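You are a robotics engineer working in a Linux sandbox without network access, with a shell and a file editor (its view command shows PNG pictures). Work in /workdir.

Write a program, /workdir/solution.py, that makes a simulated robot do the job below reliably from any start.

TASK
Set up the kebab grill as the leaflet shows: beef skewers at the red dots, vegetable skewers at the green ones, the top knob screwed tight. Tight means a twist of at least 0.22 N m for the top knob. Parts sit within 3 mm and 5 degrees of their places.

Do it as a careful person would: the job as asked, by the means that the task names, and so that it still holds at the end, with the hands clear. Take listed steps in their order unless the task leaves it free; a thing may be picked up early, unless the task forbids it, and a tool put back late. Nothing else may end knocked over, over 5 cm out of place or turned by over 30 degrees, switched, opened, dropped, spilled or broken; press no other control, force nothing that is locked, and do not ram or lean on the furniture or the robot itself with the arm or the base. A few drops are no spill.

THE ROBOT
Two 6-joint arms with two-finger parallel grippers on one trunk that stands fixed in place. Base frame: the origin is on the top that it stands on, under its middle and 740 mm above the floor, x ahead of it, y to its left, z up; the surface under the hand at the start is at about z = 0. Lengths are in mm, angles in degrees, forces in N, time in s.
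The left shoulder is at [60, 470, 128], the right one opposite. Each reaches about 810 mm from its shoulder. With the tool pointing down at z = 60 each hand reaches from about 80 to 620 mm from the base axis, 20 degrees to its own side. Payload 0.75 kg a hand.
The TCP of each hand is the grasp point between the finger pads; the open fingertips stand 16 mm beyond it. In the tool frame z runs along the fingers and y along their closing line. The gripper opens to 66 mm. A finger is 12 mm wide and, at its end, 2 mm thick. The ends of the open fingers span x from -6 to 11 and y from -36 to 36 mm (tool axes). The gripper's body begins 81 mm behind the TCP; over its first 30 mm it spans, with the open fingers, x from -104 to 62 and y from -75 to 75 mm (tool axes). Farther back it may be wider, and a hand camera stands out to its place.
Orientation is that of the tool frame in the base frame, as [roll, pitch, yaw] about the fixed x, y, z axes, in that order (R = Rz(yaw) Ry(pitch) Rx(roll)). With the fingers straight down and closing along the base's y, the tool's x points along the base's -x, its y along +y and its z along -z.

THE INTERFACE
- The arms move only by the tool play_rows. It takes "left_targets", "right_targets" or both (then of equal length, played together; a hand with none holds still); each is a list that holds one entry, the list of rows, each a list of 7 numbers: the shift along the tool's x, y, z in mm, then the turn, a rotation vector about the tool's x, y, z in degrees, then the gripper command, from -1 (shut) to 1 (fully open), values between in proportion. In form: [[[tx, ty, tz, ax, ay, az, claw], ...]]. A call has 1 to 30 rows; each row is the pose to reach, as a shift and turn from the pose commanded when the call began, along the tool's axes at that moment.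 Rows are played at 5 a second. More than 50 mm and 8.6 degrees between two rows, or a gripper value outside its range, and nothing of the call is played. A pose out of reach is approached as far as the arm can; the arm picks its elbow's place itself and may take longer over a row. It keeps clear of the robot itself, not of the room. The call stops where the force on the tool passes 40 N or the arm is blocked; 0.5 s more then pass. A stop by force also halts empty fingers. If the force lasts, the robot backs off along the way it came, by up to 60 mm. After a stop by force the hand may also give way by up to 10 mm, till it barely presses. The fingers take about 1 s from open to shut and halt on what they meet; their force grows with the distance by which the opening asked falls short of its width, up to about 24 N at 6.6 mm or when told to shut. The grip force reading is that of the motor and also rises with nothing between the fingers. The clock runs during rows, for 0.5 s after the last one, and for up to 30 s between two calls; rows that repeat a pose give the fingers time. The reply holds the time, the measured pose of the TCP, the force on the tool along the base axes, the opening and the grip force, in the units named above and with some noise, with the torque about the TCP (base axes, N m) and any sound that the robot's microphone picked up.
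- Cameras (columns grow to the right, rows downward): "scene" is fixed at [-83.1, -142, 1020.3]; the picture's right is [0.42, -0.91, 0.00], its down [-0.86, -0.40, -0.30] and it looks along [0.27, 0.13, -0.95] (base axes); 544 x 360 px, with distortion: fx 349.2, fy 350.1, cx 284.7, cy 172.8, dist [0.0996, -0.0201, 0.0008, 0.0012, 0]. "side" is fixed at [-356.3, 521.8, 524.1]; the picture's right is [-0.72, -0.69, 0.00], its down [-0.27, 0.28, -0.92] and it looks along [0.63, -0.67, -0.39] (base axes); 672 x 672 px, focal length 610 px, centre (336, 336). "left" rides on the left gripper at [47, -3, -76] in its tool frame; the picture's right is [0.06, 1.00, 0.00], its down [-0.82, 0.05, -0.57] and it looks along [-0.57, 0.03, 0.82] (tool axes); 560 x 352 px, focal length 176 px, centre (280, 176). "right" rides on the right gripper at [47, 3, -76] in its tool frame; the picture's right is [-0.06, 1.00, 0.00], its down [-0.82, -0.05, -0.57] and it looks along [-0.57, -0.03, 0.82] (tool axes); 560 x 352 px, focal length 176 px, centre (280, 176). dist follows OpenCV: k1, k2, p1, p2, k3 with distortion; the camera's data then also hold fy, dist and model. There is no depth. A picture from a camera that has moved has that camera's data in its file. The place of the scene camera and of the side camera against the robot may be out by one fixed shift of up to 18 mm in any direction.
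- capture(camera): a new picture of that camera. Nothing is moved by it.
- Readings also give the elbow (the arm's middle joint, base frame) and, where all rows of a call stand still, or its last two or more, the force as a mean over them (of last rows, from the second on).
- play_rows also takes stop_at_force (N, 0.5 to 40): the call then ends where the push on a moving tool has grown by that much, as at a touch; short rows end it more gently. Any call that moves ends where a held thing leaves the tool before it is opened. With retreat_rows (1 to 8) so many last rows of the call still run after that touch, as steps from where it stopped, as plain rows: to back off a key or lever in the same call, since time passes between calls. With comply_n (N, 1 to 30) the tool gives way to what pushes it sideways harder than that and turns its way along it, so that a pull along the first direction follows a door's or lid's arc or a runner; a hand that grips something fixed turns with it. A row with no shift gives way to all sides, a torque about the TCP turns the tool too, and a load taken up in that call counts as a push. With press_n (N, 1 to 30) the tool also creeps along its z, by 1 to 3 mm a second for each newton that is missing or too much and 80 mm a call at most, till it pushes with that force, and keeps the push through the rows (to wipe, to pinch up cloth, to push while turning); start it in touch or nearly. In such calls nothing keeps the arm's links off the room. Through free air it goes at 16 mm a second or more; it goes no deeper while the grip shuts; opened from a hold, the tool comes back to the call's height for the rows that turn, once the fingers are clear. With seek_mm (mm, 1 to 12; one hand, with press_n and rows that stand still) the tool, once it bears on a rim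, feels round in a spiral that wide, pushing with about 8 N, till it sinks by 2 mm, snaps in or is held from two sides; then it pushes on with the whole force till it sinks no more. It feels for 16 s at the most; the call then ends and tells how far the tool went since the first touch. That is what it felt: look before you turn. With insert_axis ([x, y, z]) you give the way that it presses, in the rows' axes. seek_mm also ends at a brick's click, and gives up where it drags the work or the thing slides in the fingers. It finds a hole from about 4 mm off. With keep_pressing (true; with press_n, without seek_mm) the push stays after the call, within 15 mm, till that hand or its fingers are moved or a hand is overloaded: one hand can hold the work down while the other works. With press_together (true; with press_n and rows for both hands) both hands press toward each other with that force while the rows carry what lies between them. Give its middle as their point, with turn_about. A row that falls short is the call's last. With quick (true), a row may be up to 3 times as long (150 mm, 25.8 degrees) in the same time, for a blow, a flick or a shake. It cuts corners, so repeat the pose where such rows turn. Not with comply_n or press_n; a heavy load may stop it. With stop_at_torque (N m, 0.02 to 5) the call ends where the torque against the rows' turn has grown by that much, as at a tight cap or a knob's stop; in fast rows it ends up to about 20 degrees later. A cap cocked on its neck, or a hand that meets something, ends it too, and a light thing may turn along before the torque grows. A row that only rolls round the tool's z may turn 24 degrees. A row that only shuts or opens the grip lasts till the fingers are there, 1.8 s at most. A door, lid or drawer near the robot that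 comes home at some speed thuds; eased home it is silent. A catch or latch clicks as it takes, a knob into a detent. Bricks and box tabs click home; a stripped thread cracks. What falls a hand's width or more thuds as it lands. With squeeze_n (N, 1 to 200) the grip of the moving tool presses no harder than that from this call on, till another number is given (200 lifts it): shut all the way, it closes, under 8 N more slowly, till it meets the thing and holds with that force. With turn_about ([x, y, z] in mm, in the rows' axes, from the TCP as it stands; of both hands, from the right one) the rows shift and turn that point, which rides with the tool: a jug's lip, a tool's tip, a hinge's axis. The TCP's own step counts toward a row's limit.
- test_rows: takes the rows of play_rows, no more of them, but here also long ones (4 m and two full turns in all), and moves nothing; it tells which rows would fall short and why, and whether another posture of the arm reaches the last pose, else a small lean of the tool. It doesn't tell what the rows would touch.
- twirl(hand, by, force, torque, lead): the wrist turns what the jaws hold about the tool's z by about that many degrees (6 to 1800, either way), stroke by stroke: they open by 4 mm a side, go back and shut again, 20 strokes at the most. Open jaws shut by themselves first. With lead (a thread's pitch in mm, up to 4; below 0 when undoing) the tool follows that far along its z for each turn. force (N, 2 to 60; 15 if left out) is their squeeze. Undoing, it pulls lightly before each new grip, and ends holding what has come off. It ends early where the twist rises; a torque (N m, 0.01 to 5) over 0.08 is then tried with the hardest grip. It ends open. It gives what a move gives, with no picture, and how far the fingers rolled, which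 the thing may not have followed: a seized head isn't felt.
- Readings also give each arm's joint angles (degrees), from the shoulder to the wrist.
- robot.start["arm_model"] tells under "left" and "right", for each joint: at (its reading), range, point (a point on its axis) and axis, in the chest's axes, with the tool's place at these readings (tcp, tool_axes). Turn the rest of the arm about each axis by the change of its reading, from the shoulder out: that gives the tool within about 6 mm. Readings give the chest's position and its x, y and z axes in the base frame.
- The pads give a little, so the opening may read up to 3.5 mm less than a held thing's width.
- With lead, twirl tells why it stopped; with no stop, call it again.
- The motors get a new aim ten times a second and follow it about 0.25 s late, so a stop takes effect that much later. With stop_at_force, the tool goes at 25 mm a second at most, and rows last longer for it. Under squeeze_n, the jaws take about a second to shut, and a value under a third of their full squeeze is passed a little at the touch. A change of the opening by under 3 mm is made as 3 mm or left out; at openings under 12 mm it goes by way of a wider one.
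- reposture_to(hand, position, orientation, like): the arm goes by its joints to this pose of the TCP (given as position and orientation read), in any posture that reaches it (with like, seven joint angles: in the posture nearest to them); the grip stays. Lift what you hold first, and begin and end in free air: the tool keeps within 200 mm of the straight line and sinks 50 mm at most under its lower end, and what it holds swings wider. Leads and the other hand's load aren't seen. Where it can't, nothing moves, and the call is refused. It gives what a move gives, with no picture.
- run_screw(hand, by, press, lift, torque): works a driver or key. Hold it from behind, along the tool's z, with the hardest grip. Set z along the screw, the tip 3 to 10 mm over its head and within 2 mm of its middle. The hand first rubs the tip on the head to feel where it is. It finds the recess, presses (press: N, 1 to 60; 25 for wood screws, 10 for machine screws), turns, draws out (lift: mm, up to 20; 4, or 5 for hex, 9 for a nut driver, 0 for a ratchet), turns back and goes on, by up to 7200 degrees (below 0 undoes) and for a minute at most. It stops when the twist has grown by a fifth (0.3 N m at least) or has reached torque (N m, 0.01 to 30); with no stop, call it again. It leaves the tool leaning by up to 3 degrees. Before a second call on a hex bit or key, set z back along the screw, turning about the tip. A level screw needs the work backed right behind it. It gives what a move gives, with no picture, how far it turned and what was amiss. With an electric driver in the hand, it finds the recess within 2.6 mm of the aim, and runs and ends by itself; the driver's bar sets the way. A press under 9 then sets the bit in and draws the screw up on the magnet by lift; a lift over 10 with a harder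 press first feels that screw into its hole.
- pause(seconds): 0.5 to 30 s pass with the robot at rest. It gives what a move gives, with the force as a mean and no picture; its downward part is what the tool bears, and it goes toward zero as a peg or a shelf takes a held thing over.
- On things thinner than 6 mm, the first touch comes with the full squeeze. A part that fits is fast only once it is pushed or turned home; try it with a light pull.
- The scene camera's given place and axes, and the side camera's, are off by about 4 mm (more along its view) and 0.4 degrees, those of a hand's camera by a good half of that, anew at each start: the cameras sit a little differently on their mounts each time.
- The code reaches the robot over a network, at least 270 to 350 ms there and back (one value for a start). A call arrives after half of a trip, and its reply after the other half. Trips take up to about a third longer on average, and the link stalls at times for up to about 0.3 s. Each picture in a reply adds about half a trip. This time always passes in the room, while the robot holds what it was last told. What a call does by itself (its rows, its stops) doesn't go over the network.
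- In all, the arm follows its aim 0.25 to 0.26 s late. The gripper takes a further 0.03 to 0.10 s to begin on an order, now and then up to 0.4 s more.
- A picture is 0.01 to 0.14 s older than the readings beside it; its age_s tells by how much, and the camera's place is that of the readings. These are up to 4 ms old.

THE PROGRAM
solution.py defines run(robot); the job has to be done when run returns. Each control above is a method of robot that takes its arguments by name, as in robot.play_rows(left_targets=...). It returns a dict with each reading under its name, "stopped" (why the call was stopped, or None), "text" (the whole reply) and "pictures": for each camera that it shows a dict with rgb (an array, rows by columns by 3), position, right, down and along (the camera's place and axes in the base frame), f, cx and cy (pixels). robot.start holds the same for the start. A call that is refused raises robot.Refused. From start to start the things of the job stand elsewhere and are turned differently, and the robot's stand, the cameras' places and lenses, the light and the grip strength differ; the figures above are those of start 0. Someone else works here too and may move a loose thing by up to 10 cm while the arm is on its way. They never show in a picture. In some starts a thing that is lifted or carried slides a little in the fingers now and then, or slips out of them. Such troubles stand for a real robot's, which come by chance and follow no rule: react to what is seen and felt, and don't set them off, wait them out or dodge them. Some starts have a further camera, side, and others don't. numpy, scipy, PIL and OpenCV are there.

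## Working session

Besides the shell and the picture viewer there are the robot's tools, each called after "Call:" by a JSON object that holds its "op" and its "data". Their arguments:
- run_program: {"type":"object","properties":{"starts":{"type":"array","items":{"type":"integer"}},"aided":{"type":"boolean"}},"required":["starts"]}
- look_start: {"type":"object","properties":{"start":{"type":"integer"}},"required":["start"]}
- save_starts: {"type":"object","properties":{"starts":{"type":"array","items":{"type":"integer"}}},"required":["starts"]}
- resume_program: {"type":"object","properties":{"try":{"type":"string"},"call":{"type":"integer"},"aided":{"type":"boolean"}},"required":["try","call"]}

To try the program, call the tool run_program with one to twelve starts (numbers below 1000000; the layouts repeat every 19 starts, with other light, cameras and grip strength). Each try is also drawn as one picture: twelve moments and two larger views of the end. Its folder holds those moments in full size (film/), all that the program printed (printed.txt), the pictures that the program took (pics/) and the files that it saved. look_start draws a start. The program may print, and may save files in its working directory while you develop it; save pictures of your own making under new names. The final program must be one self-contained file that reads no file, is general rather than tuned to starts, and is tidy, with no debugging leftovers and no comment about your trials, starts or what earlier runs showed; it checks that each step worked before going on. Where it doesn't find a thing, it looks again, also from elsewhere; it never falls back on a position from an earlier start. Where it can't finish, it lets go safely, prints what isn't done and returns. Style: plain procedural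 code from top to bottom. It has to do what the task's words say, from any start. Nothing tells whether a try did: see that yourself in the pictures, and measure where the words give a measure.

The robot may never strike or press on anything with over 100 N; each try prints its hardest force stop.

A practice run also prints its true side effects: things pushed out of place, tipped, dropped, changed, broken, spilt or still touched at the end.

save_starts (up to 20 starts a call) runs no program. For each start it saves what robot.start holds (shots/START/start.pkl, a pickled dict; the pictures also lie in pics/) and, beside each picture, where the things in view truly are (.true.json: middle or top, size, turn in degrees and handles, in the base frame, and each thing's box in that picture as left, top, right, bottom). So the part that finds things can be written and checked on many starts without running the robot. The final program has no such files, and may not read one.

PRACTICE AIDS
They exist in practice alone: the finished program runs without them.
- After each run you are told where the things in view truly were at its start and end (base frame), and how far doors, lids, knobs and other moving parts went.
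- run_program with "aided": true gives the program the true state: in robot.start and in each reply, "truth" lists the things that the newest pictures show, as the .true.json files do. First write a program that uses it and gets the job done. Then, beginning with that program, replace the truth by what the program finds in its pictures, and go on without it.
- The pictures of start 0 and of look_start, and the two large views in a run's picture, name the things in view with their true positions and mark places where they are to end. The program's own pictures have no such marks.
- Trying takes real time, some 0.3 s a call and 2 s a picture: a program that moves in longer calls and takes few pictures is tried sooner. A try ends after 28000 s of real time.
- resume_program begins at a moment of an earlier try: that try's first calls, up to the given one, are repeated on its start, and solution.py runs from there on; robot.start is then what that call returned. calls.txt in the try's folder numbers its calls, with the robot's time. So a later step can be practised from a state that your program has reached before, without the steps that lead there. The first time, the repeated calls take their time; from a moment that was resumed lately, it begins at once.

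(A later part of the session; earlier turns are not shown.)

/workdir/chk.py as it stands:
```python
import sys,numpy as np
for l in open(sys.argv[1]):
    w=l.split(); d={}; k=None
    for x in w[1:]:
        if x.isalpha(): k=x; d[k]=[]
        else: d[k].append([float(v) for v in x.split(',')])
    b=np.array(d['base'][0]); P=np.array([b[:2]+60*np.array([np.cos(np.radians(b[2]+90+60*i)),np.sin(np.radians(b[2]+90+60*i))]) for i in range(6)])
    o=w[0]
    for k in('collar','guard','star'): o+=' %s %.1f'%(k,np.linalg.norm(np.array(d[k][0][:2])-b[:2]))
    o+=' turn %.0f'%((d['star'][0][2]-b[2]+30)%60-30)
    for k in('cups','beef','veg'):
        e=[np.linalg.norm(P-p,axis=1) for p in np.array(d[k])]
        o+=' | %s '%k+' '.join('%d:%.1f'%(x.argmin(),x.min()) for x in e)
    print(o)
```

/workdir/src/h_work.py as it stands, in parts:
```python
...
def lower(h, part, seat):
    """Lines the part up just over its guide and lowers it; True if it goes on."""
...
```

```bash
cd /workdir && md5sum solution.py runs/024_start1029/solution.py && cat > truth/024.txt <<'EOF'
1029 base 318,8,-85 collar 318,8 guard 318,9 cups 342,63 292,-47 377,14 283,58 352,-41 258,3 beef 343,64 258,1 354,-43 veg 294,-46 380,13 284,55 star 318,7,153
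1030 base 270,69,-168 collar 270,69 guard 270,70 cups 315,109 257,128 282,10 327,51 226,30 213,88 beef 225,27 329,51 256,126 veg 214,86 314,110 284,9 star 270,68,-109
1031 base 273,-15,-94 collar 273,-16 guard 274,-17 cups 306,35 333,-19 299,-69 246,38 214,-11 239,-65 beef 305,36 213,-13 301,-68 veg 245,38 241,-66 335,-18 star 273,-15,25
1032 base 238,12,-67 collar 239,12 guard 239,12 cups 245,72 286,-24 190,48 293,36 231,-48 183,-12 beef 287,-23 183,-14 244,70 veg 232,-49 188,46 291,35 star 237,11,-8
1033 base 310,40,-90 collar 310,40 guard 309,40 cups 370,41 280,92 340,92 280,-11 250,41 340,-12 beef 252,40 338,93 342,-10 veg 278,93 369,42 280,-13 star 310,41,-90
1034 base 248,83,-97 collar 249,84 guard 249,84 cups 224,139 212,35 284,132 308,77 271,29 188,91 beef 188,89 273,27 282,130 veg 214,34 223,138 308,78 star 248,82,-38
1035 base 289,22,-76 collar 289,22 guard 288,21 cups 306,79 230,8 273,-36 248,65 348,36 330,-21 beef 332,-20 233,7 304,80 veg 274,-37 348,38 248,63 star 289,22,103
1036 base 245,89,-13 collar 245,88 guard 246,88 cups 303,106 188,71 232,30 259,147 288,47 201,130 beef 231,28 201,129 301,105 veg 188,70 259,148 287,49 star 245,88,105
1037 base 280,12,-83 collar 280,12 guard 280,12 cups 316,-35 339,20 303,68 256,-43 244,61 219,5 beef 301,66 220,3 318,-36 veg 337,20 242,59 258,-44 star 280,12,-144
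1038 base 310,-10,-90 collar 310,-9 guard 309,-9 cups 370,-9 279,42 280,-62 340,43 251,-10 340,-62 beef 341,44 250,-12 340,-61 veg 278,43 372,-10 281,-61 star 310,-11,-152
1039 base 316,28,180 collar 316,28 guard 315,29 cups 316,88 264,59 316,-32 368,58 264,-1 368,-3 beef 265,-4 314,86 369,-1 veg 318,-34 263,56 366,56 star 316,27,-120
1040 base 279,21,-103 collar 279,20 guard 279,19 cups 337,8 238,-24 261,79 221,34 296,-36 320,65 beef 219,33 298,-38 318,63 veg 260,76 240,-24 340,6 star 279,20,77
EOF
python chk.py truth/024.txt; ls runs/024_start1038 runs/024_start1038/film; ls runs/024_start1038/pics | tail -8; tail -30 runs/024_start1038/calls.txt | cut -c1-200
```

```text
dd913a6200d7d4af055fe94a6b196079  solution.py
dd913a6200d7d4af055fe94a6b196079  runs/024_start1029/solution.py
1029 collar 0.0 guard 1.0 star 1.0 turn -2 | cups 1:1.5 4:0.9 0:1.1 2:1.0 5:0.4 3:0.3 | beef 1:1.7 3:1.8 5:2.4 | veg 4:1.4 0:2.2 2:2.2
1030 collar 0.0 guard 1.0 star 1.0 turn -1 | cups 2:0.4 3:0.6 0:0.6 1:0.5 5:1.3 4:0.5 | beef 5:1.9 1:2.0 3:2.3 | veg 4:1.9 2:1.0 0:2.0
1031 collar 1.0 guard 2.2 star 0.0 turn -1 | cups 1:0.6 0:0.2 5:0.3 2:1.2 3:0.9 4:0.5 | beef 1:2.0 3:2.2 5:1.9 | veg 2:1.9 4:2.0 0:2.5
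1032 collar 1.0 guard 1.0 star 1.4 turn -1 | cups 1:0.5 5:0.1 2:0.1 0:0.6 4:0.5 3:0.6 | beef 5:1.5 3:2.6 1:2.0 | veg 4:2.0 2:3.0 0:2.3
1033 collar 0.0 guard 1.0 star 1.0 turn 0 | cups 0:1.0 2:0.0 1:0.0 4:1.0 3:1.0 5:0.0 | beef 3:2.0 1:2.3 5:2.8 | veg 2:2.3 0:2.2 4:1.0
1034 collar 1.4 guard 1.4 star 1.0 turn -1 | cups 2:0.9 4:0.1 1:1.1 0:1.4 5:1.3 3:0.8 | beef 3:1.4 5:1.7 1:2.3 | veg 4:2.4 2:1.6 0:2.4
1035 collar 0.0 guard 1.4 star 0.0 turn -1 | cups 1:0.8 3:0.9 4:0.6 2:0.7 0:0.9 5:0.7 | beef 5:1.8 3:2.3 1:1.6 | veg 4:2.0 0:1.7 2:2.3
1036 collar 1.0 guard 1.4 star 1.0 turn -2 | cups 5:0.8 2:0.6 3:0.7 0:0.7 4:1.4 1:0.1 | beef 3:2.6 1:0.9 5:2.1 | veg 2:1.5 0:0.7 4:2.1
1037 collar 0.0 guard 0.0 star 0.0 turn -1 | cups 5:0.9 0:0.9 1:0.9 4:0.6 2:1.1 3:1.5 | beef 1:2.7 3:1.7 5:1.9 | veg 0:2.6 2:2.1 4:1.6
1038 collar 1.0 guard 1.4 star 1.0 turn -2 | cups 0:1.0 2:1.0 4:0.0 1:1.0 3:1.0 5:0.0 | beef 1:2.3 3:2.0 5:1.0 | veg 2:2.3 0:2.0 4:1.4
1039 collar 0.0 guard 1.4 star 1.0 turn 0 | cups 3:0.0 4:1.0 0:0.0 2:0.0 5:1.0 1:1.0 | beef 5:2.2 3:2.8 1:1.4 | veg 0:2.8 4:2.3 2:2.8
1040 collar 1.0 guard 2.0 star 1.0 turn 0 | cups 0:0.7 4:1.1 2:0.8 3:0.7 5:0.7 1:0.1 | beef 3:2.1 5:2.2 1:2.7 | veg 2:2.8 4:2.2 0:2.9
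runs/024_start1038:
calls.txt
film
film.png
pics
printed.txt
solution.py

runs/024_start1038/film:
00_0s.png
01_51s.png
02_104s.png
03_167s.png
04_278s.png
05_431s.png
06_643s.png
07_796s.png
08_987s.png
09_1217s.png
10_1394s.png
11_1639s.png
718_right.json
718_right.png
735_right.json
735_right.png
753_right.json
753_right.png
763_right.json
763_right.png
688 1573.8 s play_rows
689 1575.0 s play_rows
690 1580.0 s play_rows
691 1581.4 s play_rows
692 1587.3 s play_rows
693 1588.5 s play_rows
694 1593.5 s play_rows
695 1593.8 s capture
696 1595.5 s play_rows
697 1600.9 s play_rows
698 1602.1 s play_rows
699 1607.1 s play_rows
700 1608.3 s play_rows
701 1611.9 s play_rows
702 1613.1 s play_rows
703 1614.1 s reposture_to
704 1616.9 s play_rows
705 1617.2 s capture
706 1618.8 s play_rows
707 1620.2 s play_rows
708 1621.6 s play_rows
709 1623.0 s play_rows
710 1624.4 s play_rows
711 1625.8 s play_rows
712 1627.2 s play_rows
713 1628.6 s play_rows
714 1630.0 s play_rows
715 1631.6 s play_rows
716 1633.8 s play_rows
717 1639.1 s play_rows
```

View /workdir/runs/024_start1038/film.png

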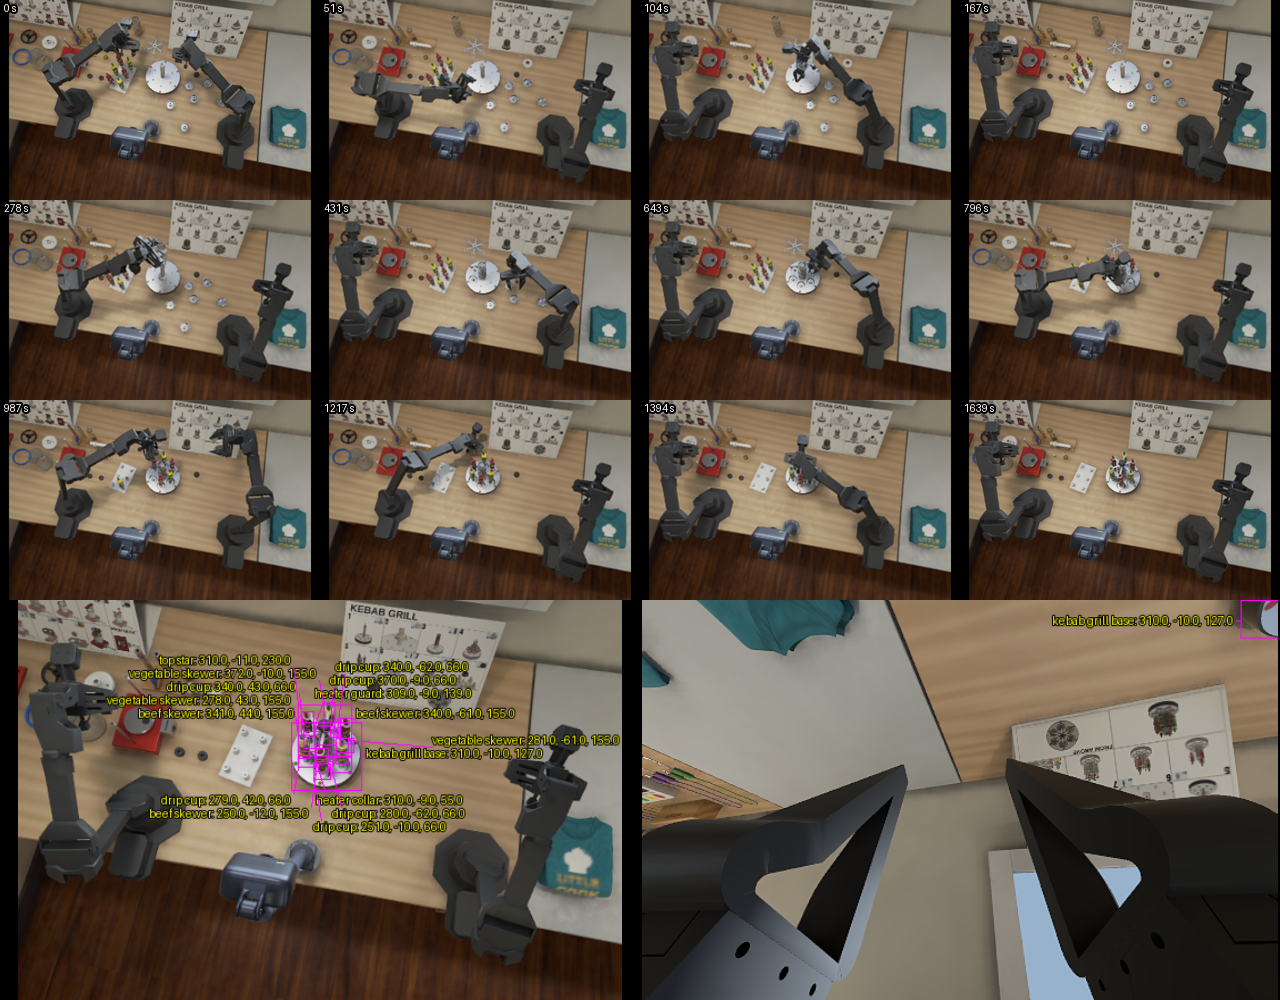

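```bash
cd /workdir && cat > t120.py <<'EOF'
import glob,json,os,re,numpy as np,cv2
tiles=[]
for d in sorted(glob.glob('runs/024_*')):
    f=sorted(glob.glob(d+'/pics/*.png'),key=lambda p:int(os.path.basename(p).split('_')[0]))[-1]
    im=cv2.imread(f)[40:300,130:430]
    im=cv2.resize(im,None,fx=1.25,fy=1.25,interpolation=cv2.INTER_CUBIC)
    cv2.putText(im,d[-4:]+' '+os.path.basename(f),(4,16),0,0.5,(0,255,255),1)
    tiles.append(im)
cv2.imwrite('view/a.png',np.vstack([np.hstack(tiles[i:i+4]) for i in (0,4,8)]))
for d in sorted(glob.glob('runs/024_*')):
    L=open(d+'/calls.txt').read().splitlines()
    print(d[-4:],len(L),[l for l in L if 'stop' in l.lower() or 'left the' in l][:6])
EOF
python t120.py; head -5 runs/024_start1035/calls.txt; sed -i 's/%d:%.1f/%d:%.2f/' chk.py; python chk.py truth/024.txt | grep -E "^(1032|1040)"
```

```text
1029 647 []
1030 570 []
1031 598 []
1032 613 []
1033 619 []
1034 583 []
1035 713 []
1036 618 []
1037 670 []
1038 717 []
1039 628 []
1040 702 []
1 0.9 s reposture_to
2 2.7 s play_rows
3 3.7 s reposture_to
4 5.7 s play_rows
5 8.8 s play_rows
1032 collar 1.0 guard 1.0 star 1.4 turn -1 | cups 1:0.55 5:0.14 2:0.14 0:0.60 4:0.55 3:0.60 | beef 5:1.55 3:2.57 1:2.03 | veg 4:1.95 2:2.96 0:2.27
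1040 collar 1.0 guard 2.0 star 1.0 turn 0 | cups 0:0.68 4:1.12 2:0.77 3:0.68 5:0.66 1:0.14 | beef 3:2.15 5:2.18 1:2.69 | veg 2:2.79 4:2.22 0:2.95
```

View /workdir/view/a.png

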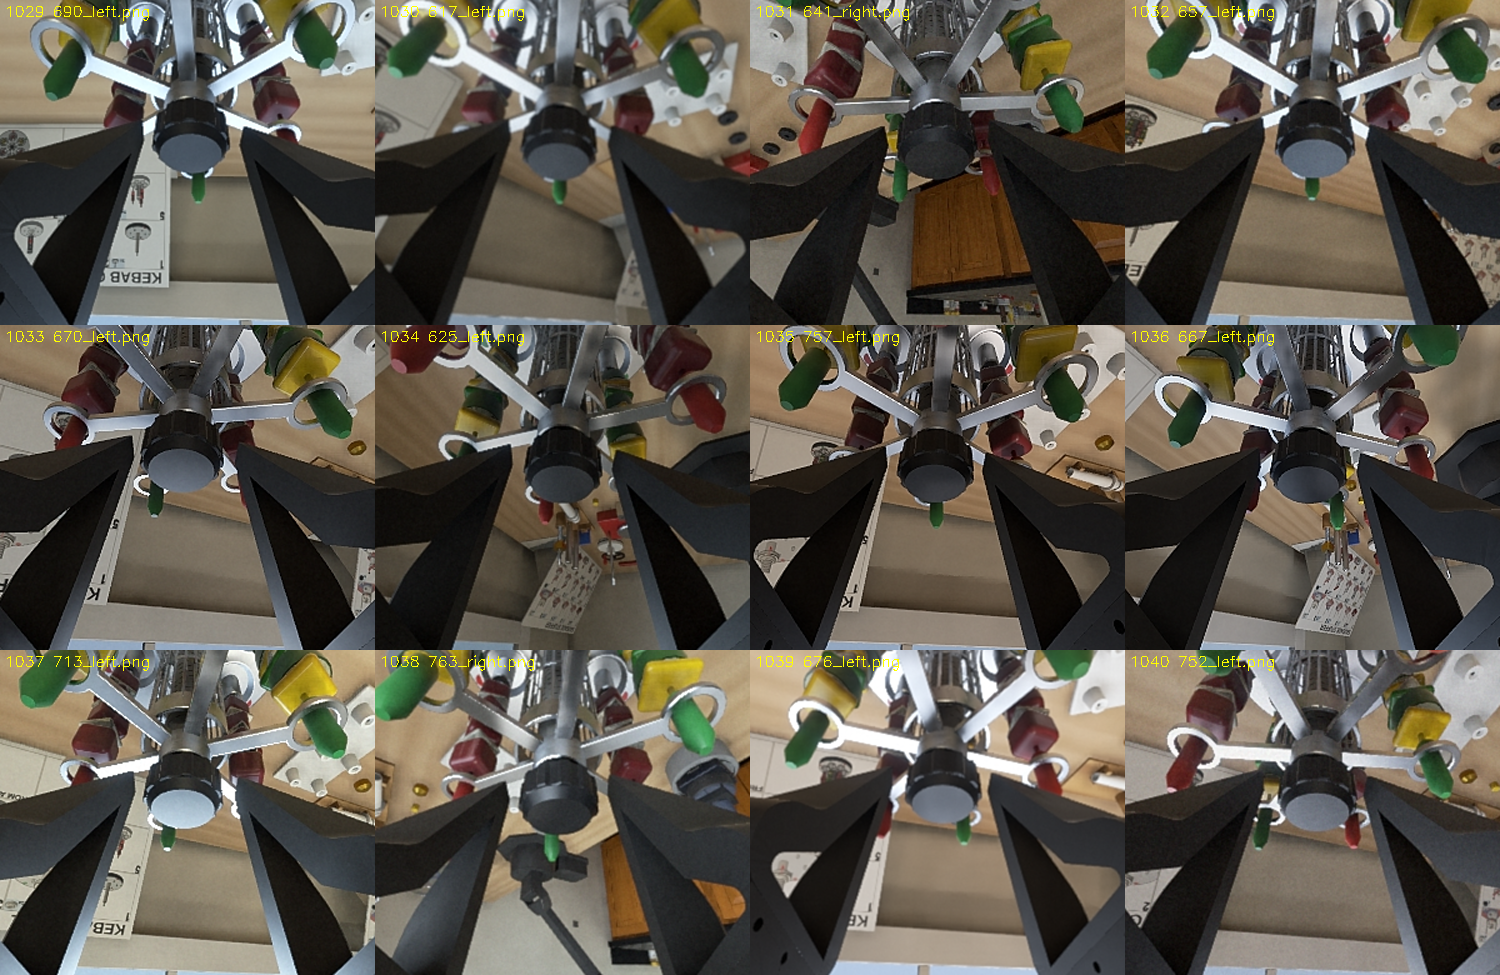

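```bash
cd /workdir && cat > t121.py <<'EOF'
import glob,os,numpy as np,cv2
rows=[]
for s in (1029,1033,1035,1037,1038):
    F=sorted(glob.glob('runs/024_start%d/pics/*.png'%s),key=lambda p:int(os.path.basename(p).split('_')[0]))
    sc=[i for i,f in enumerate(F) if 'scene' in f]
    print(s,[os.path.basename(F[i]) for i in sc])
    for i in sc:
        if int(os.path.basename(F[i]).split('_')[0])>85 and i>22 or s in (1035,1037) and i>21:
            t=[]
            for j in (i-1,i+1,i+2):
                im=cv2.resize(cv2.imread(F[j]),(448,282)); cv2.putText(im,'%d %s'%(s,os.path.basename(F[j])),(4,16),0,0.5,(0,255,255),1); t.append(im)
            rows.append(np.hstack(t))
print(len(rows))
cv2.imwrite('view/a.png',np.vstack(rows[:4])); cv2.imwrite('view/b.png',np.vstack(rows[4:]))
EOF
python t121.py
```

```text
1029 ['000_scene.png', '009_scene.png', '037_scene.png', '064_scene.png', '065_scene.png', '201_scene.png']
1033 ['000_scene.png', '009_scene.png', '044_scene.png', '074_scene.png', '075_scene.png', '192_scene.png']
1035 ['000_scene.png', '009_scene.png', '042_scene.png', '074_scene.png', '075_scene.png', '607_scene.png']
1037 ['000_scene.png', '009_scene.png', '036_scene.png', '069_scene.png', '070_scene.png', '468_scene.png']
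1038 ['000_scene.png', '009_scene.png', '040_scene.png', '071_scene.png', '072_scene.png', '281_scene.png', '302_scene.png', '641_scene.png', '653_scene.png']
8
```

View /workdir/view/a.png

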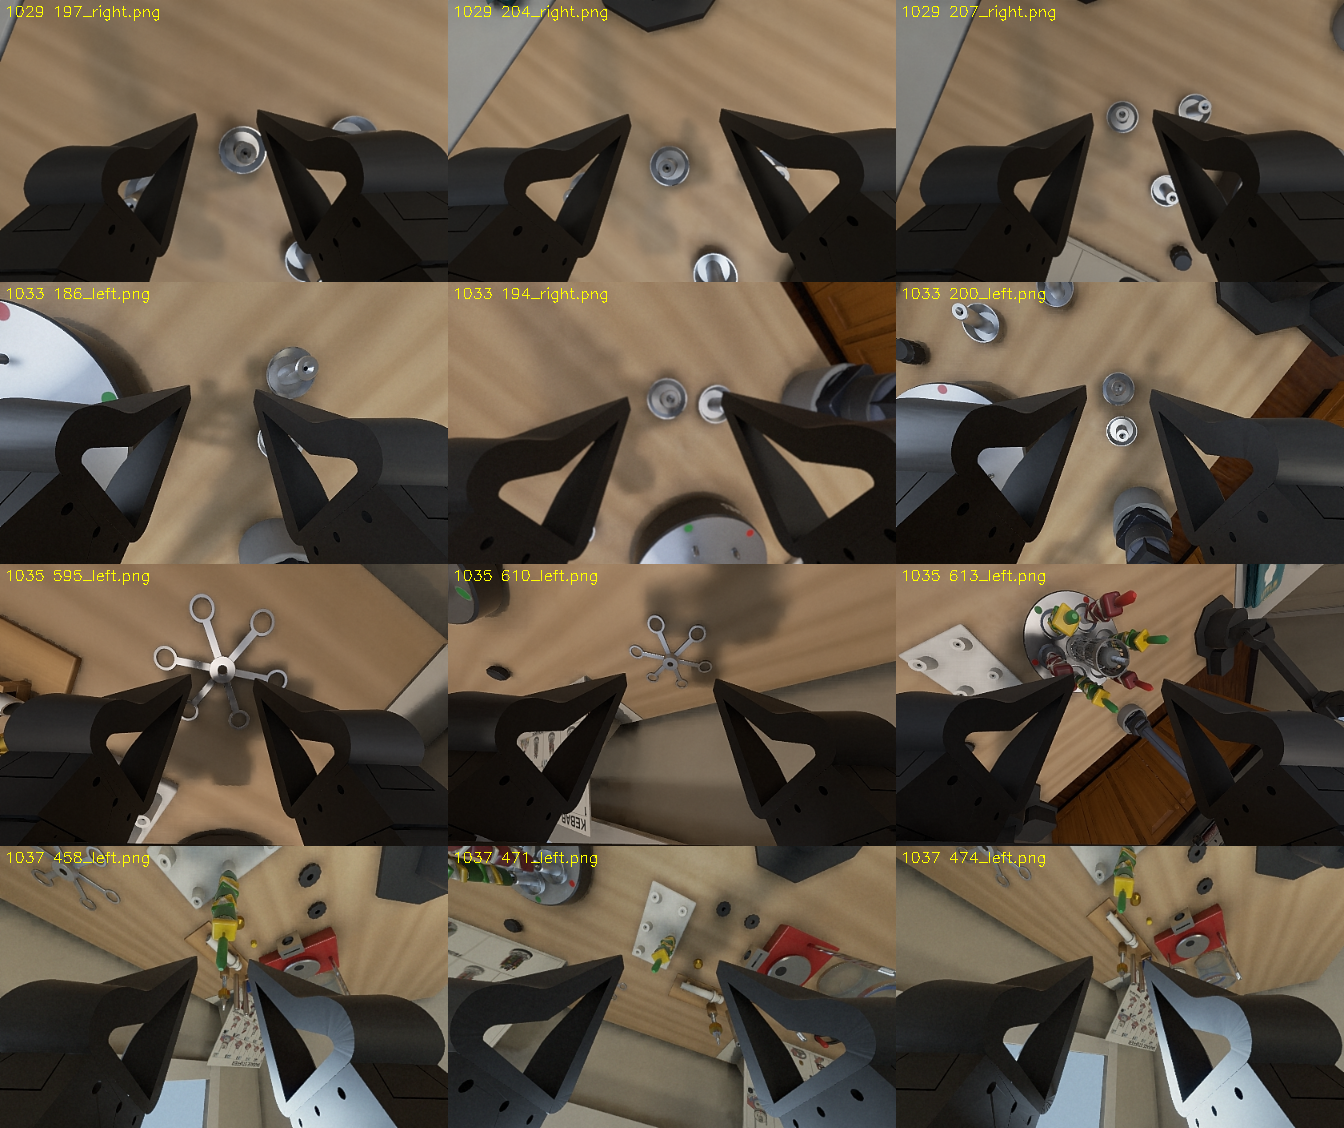

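View /workdir/view/b.png

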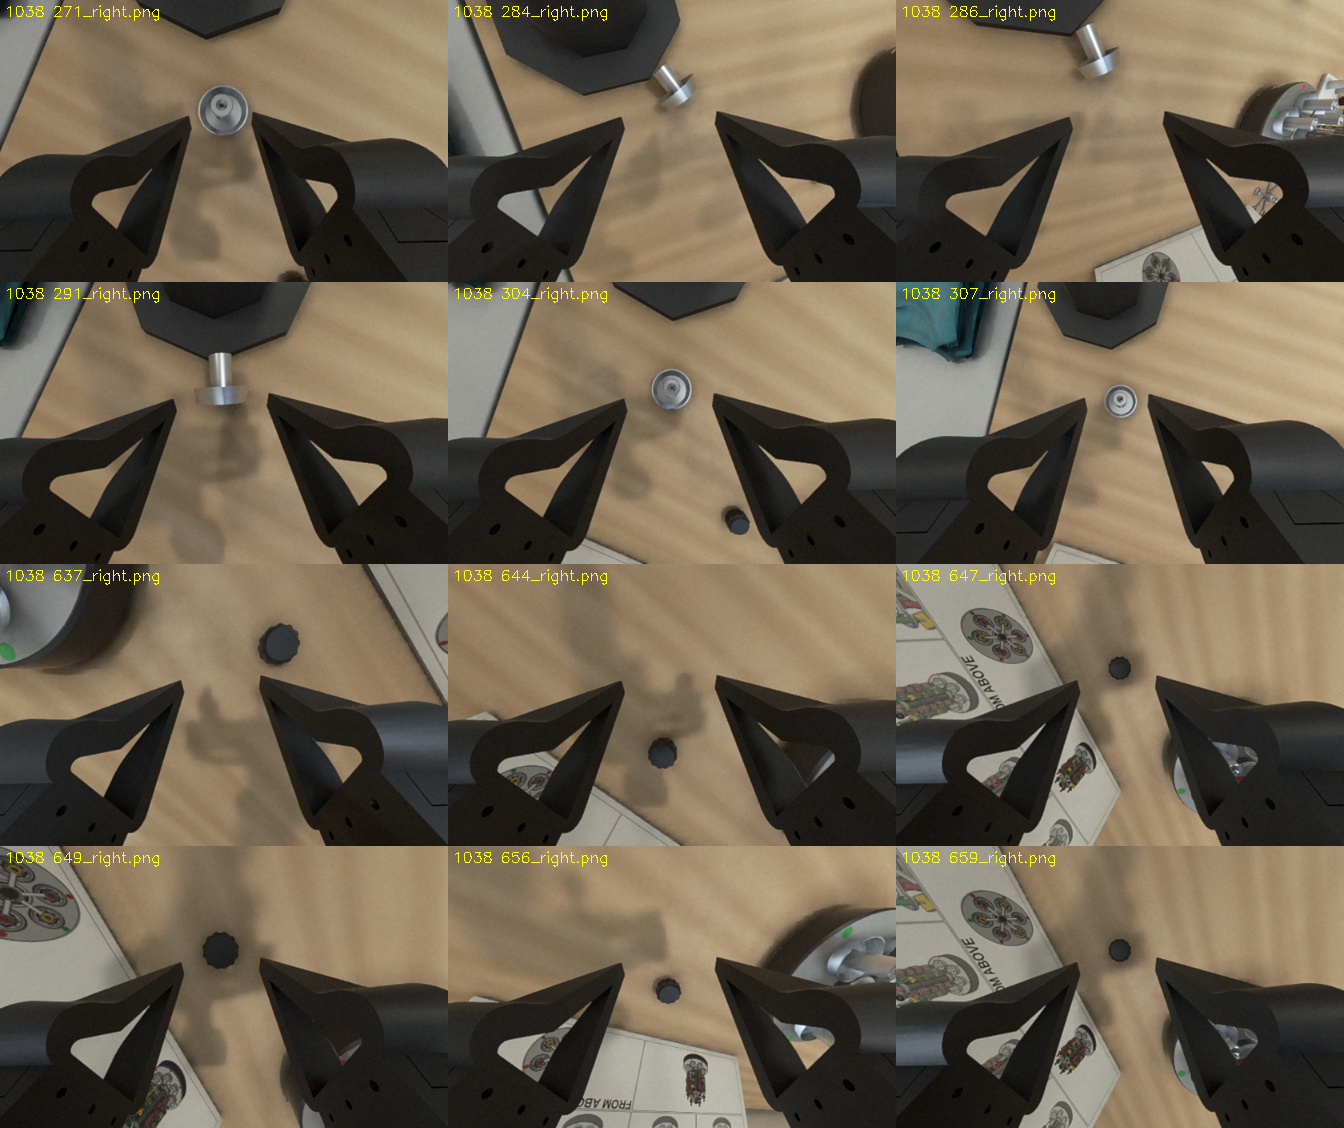

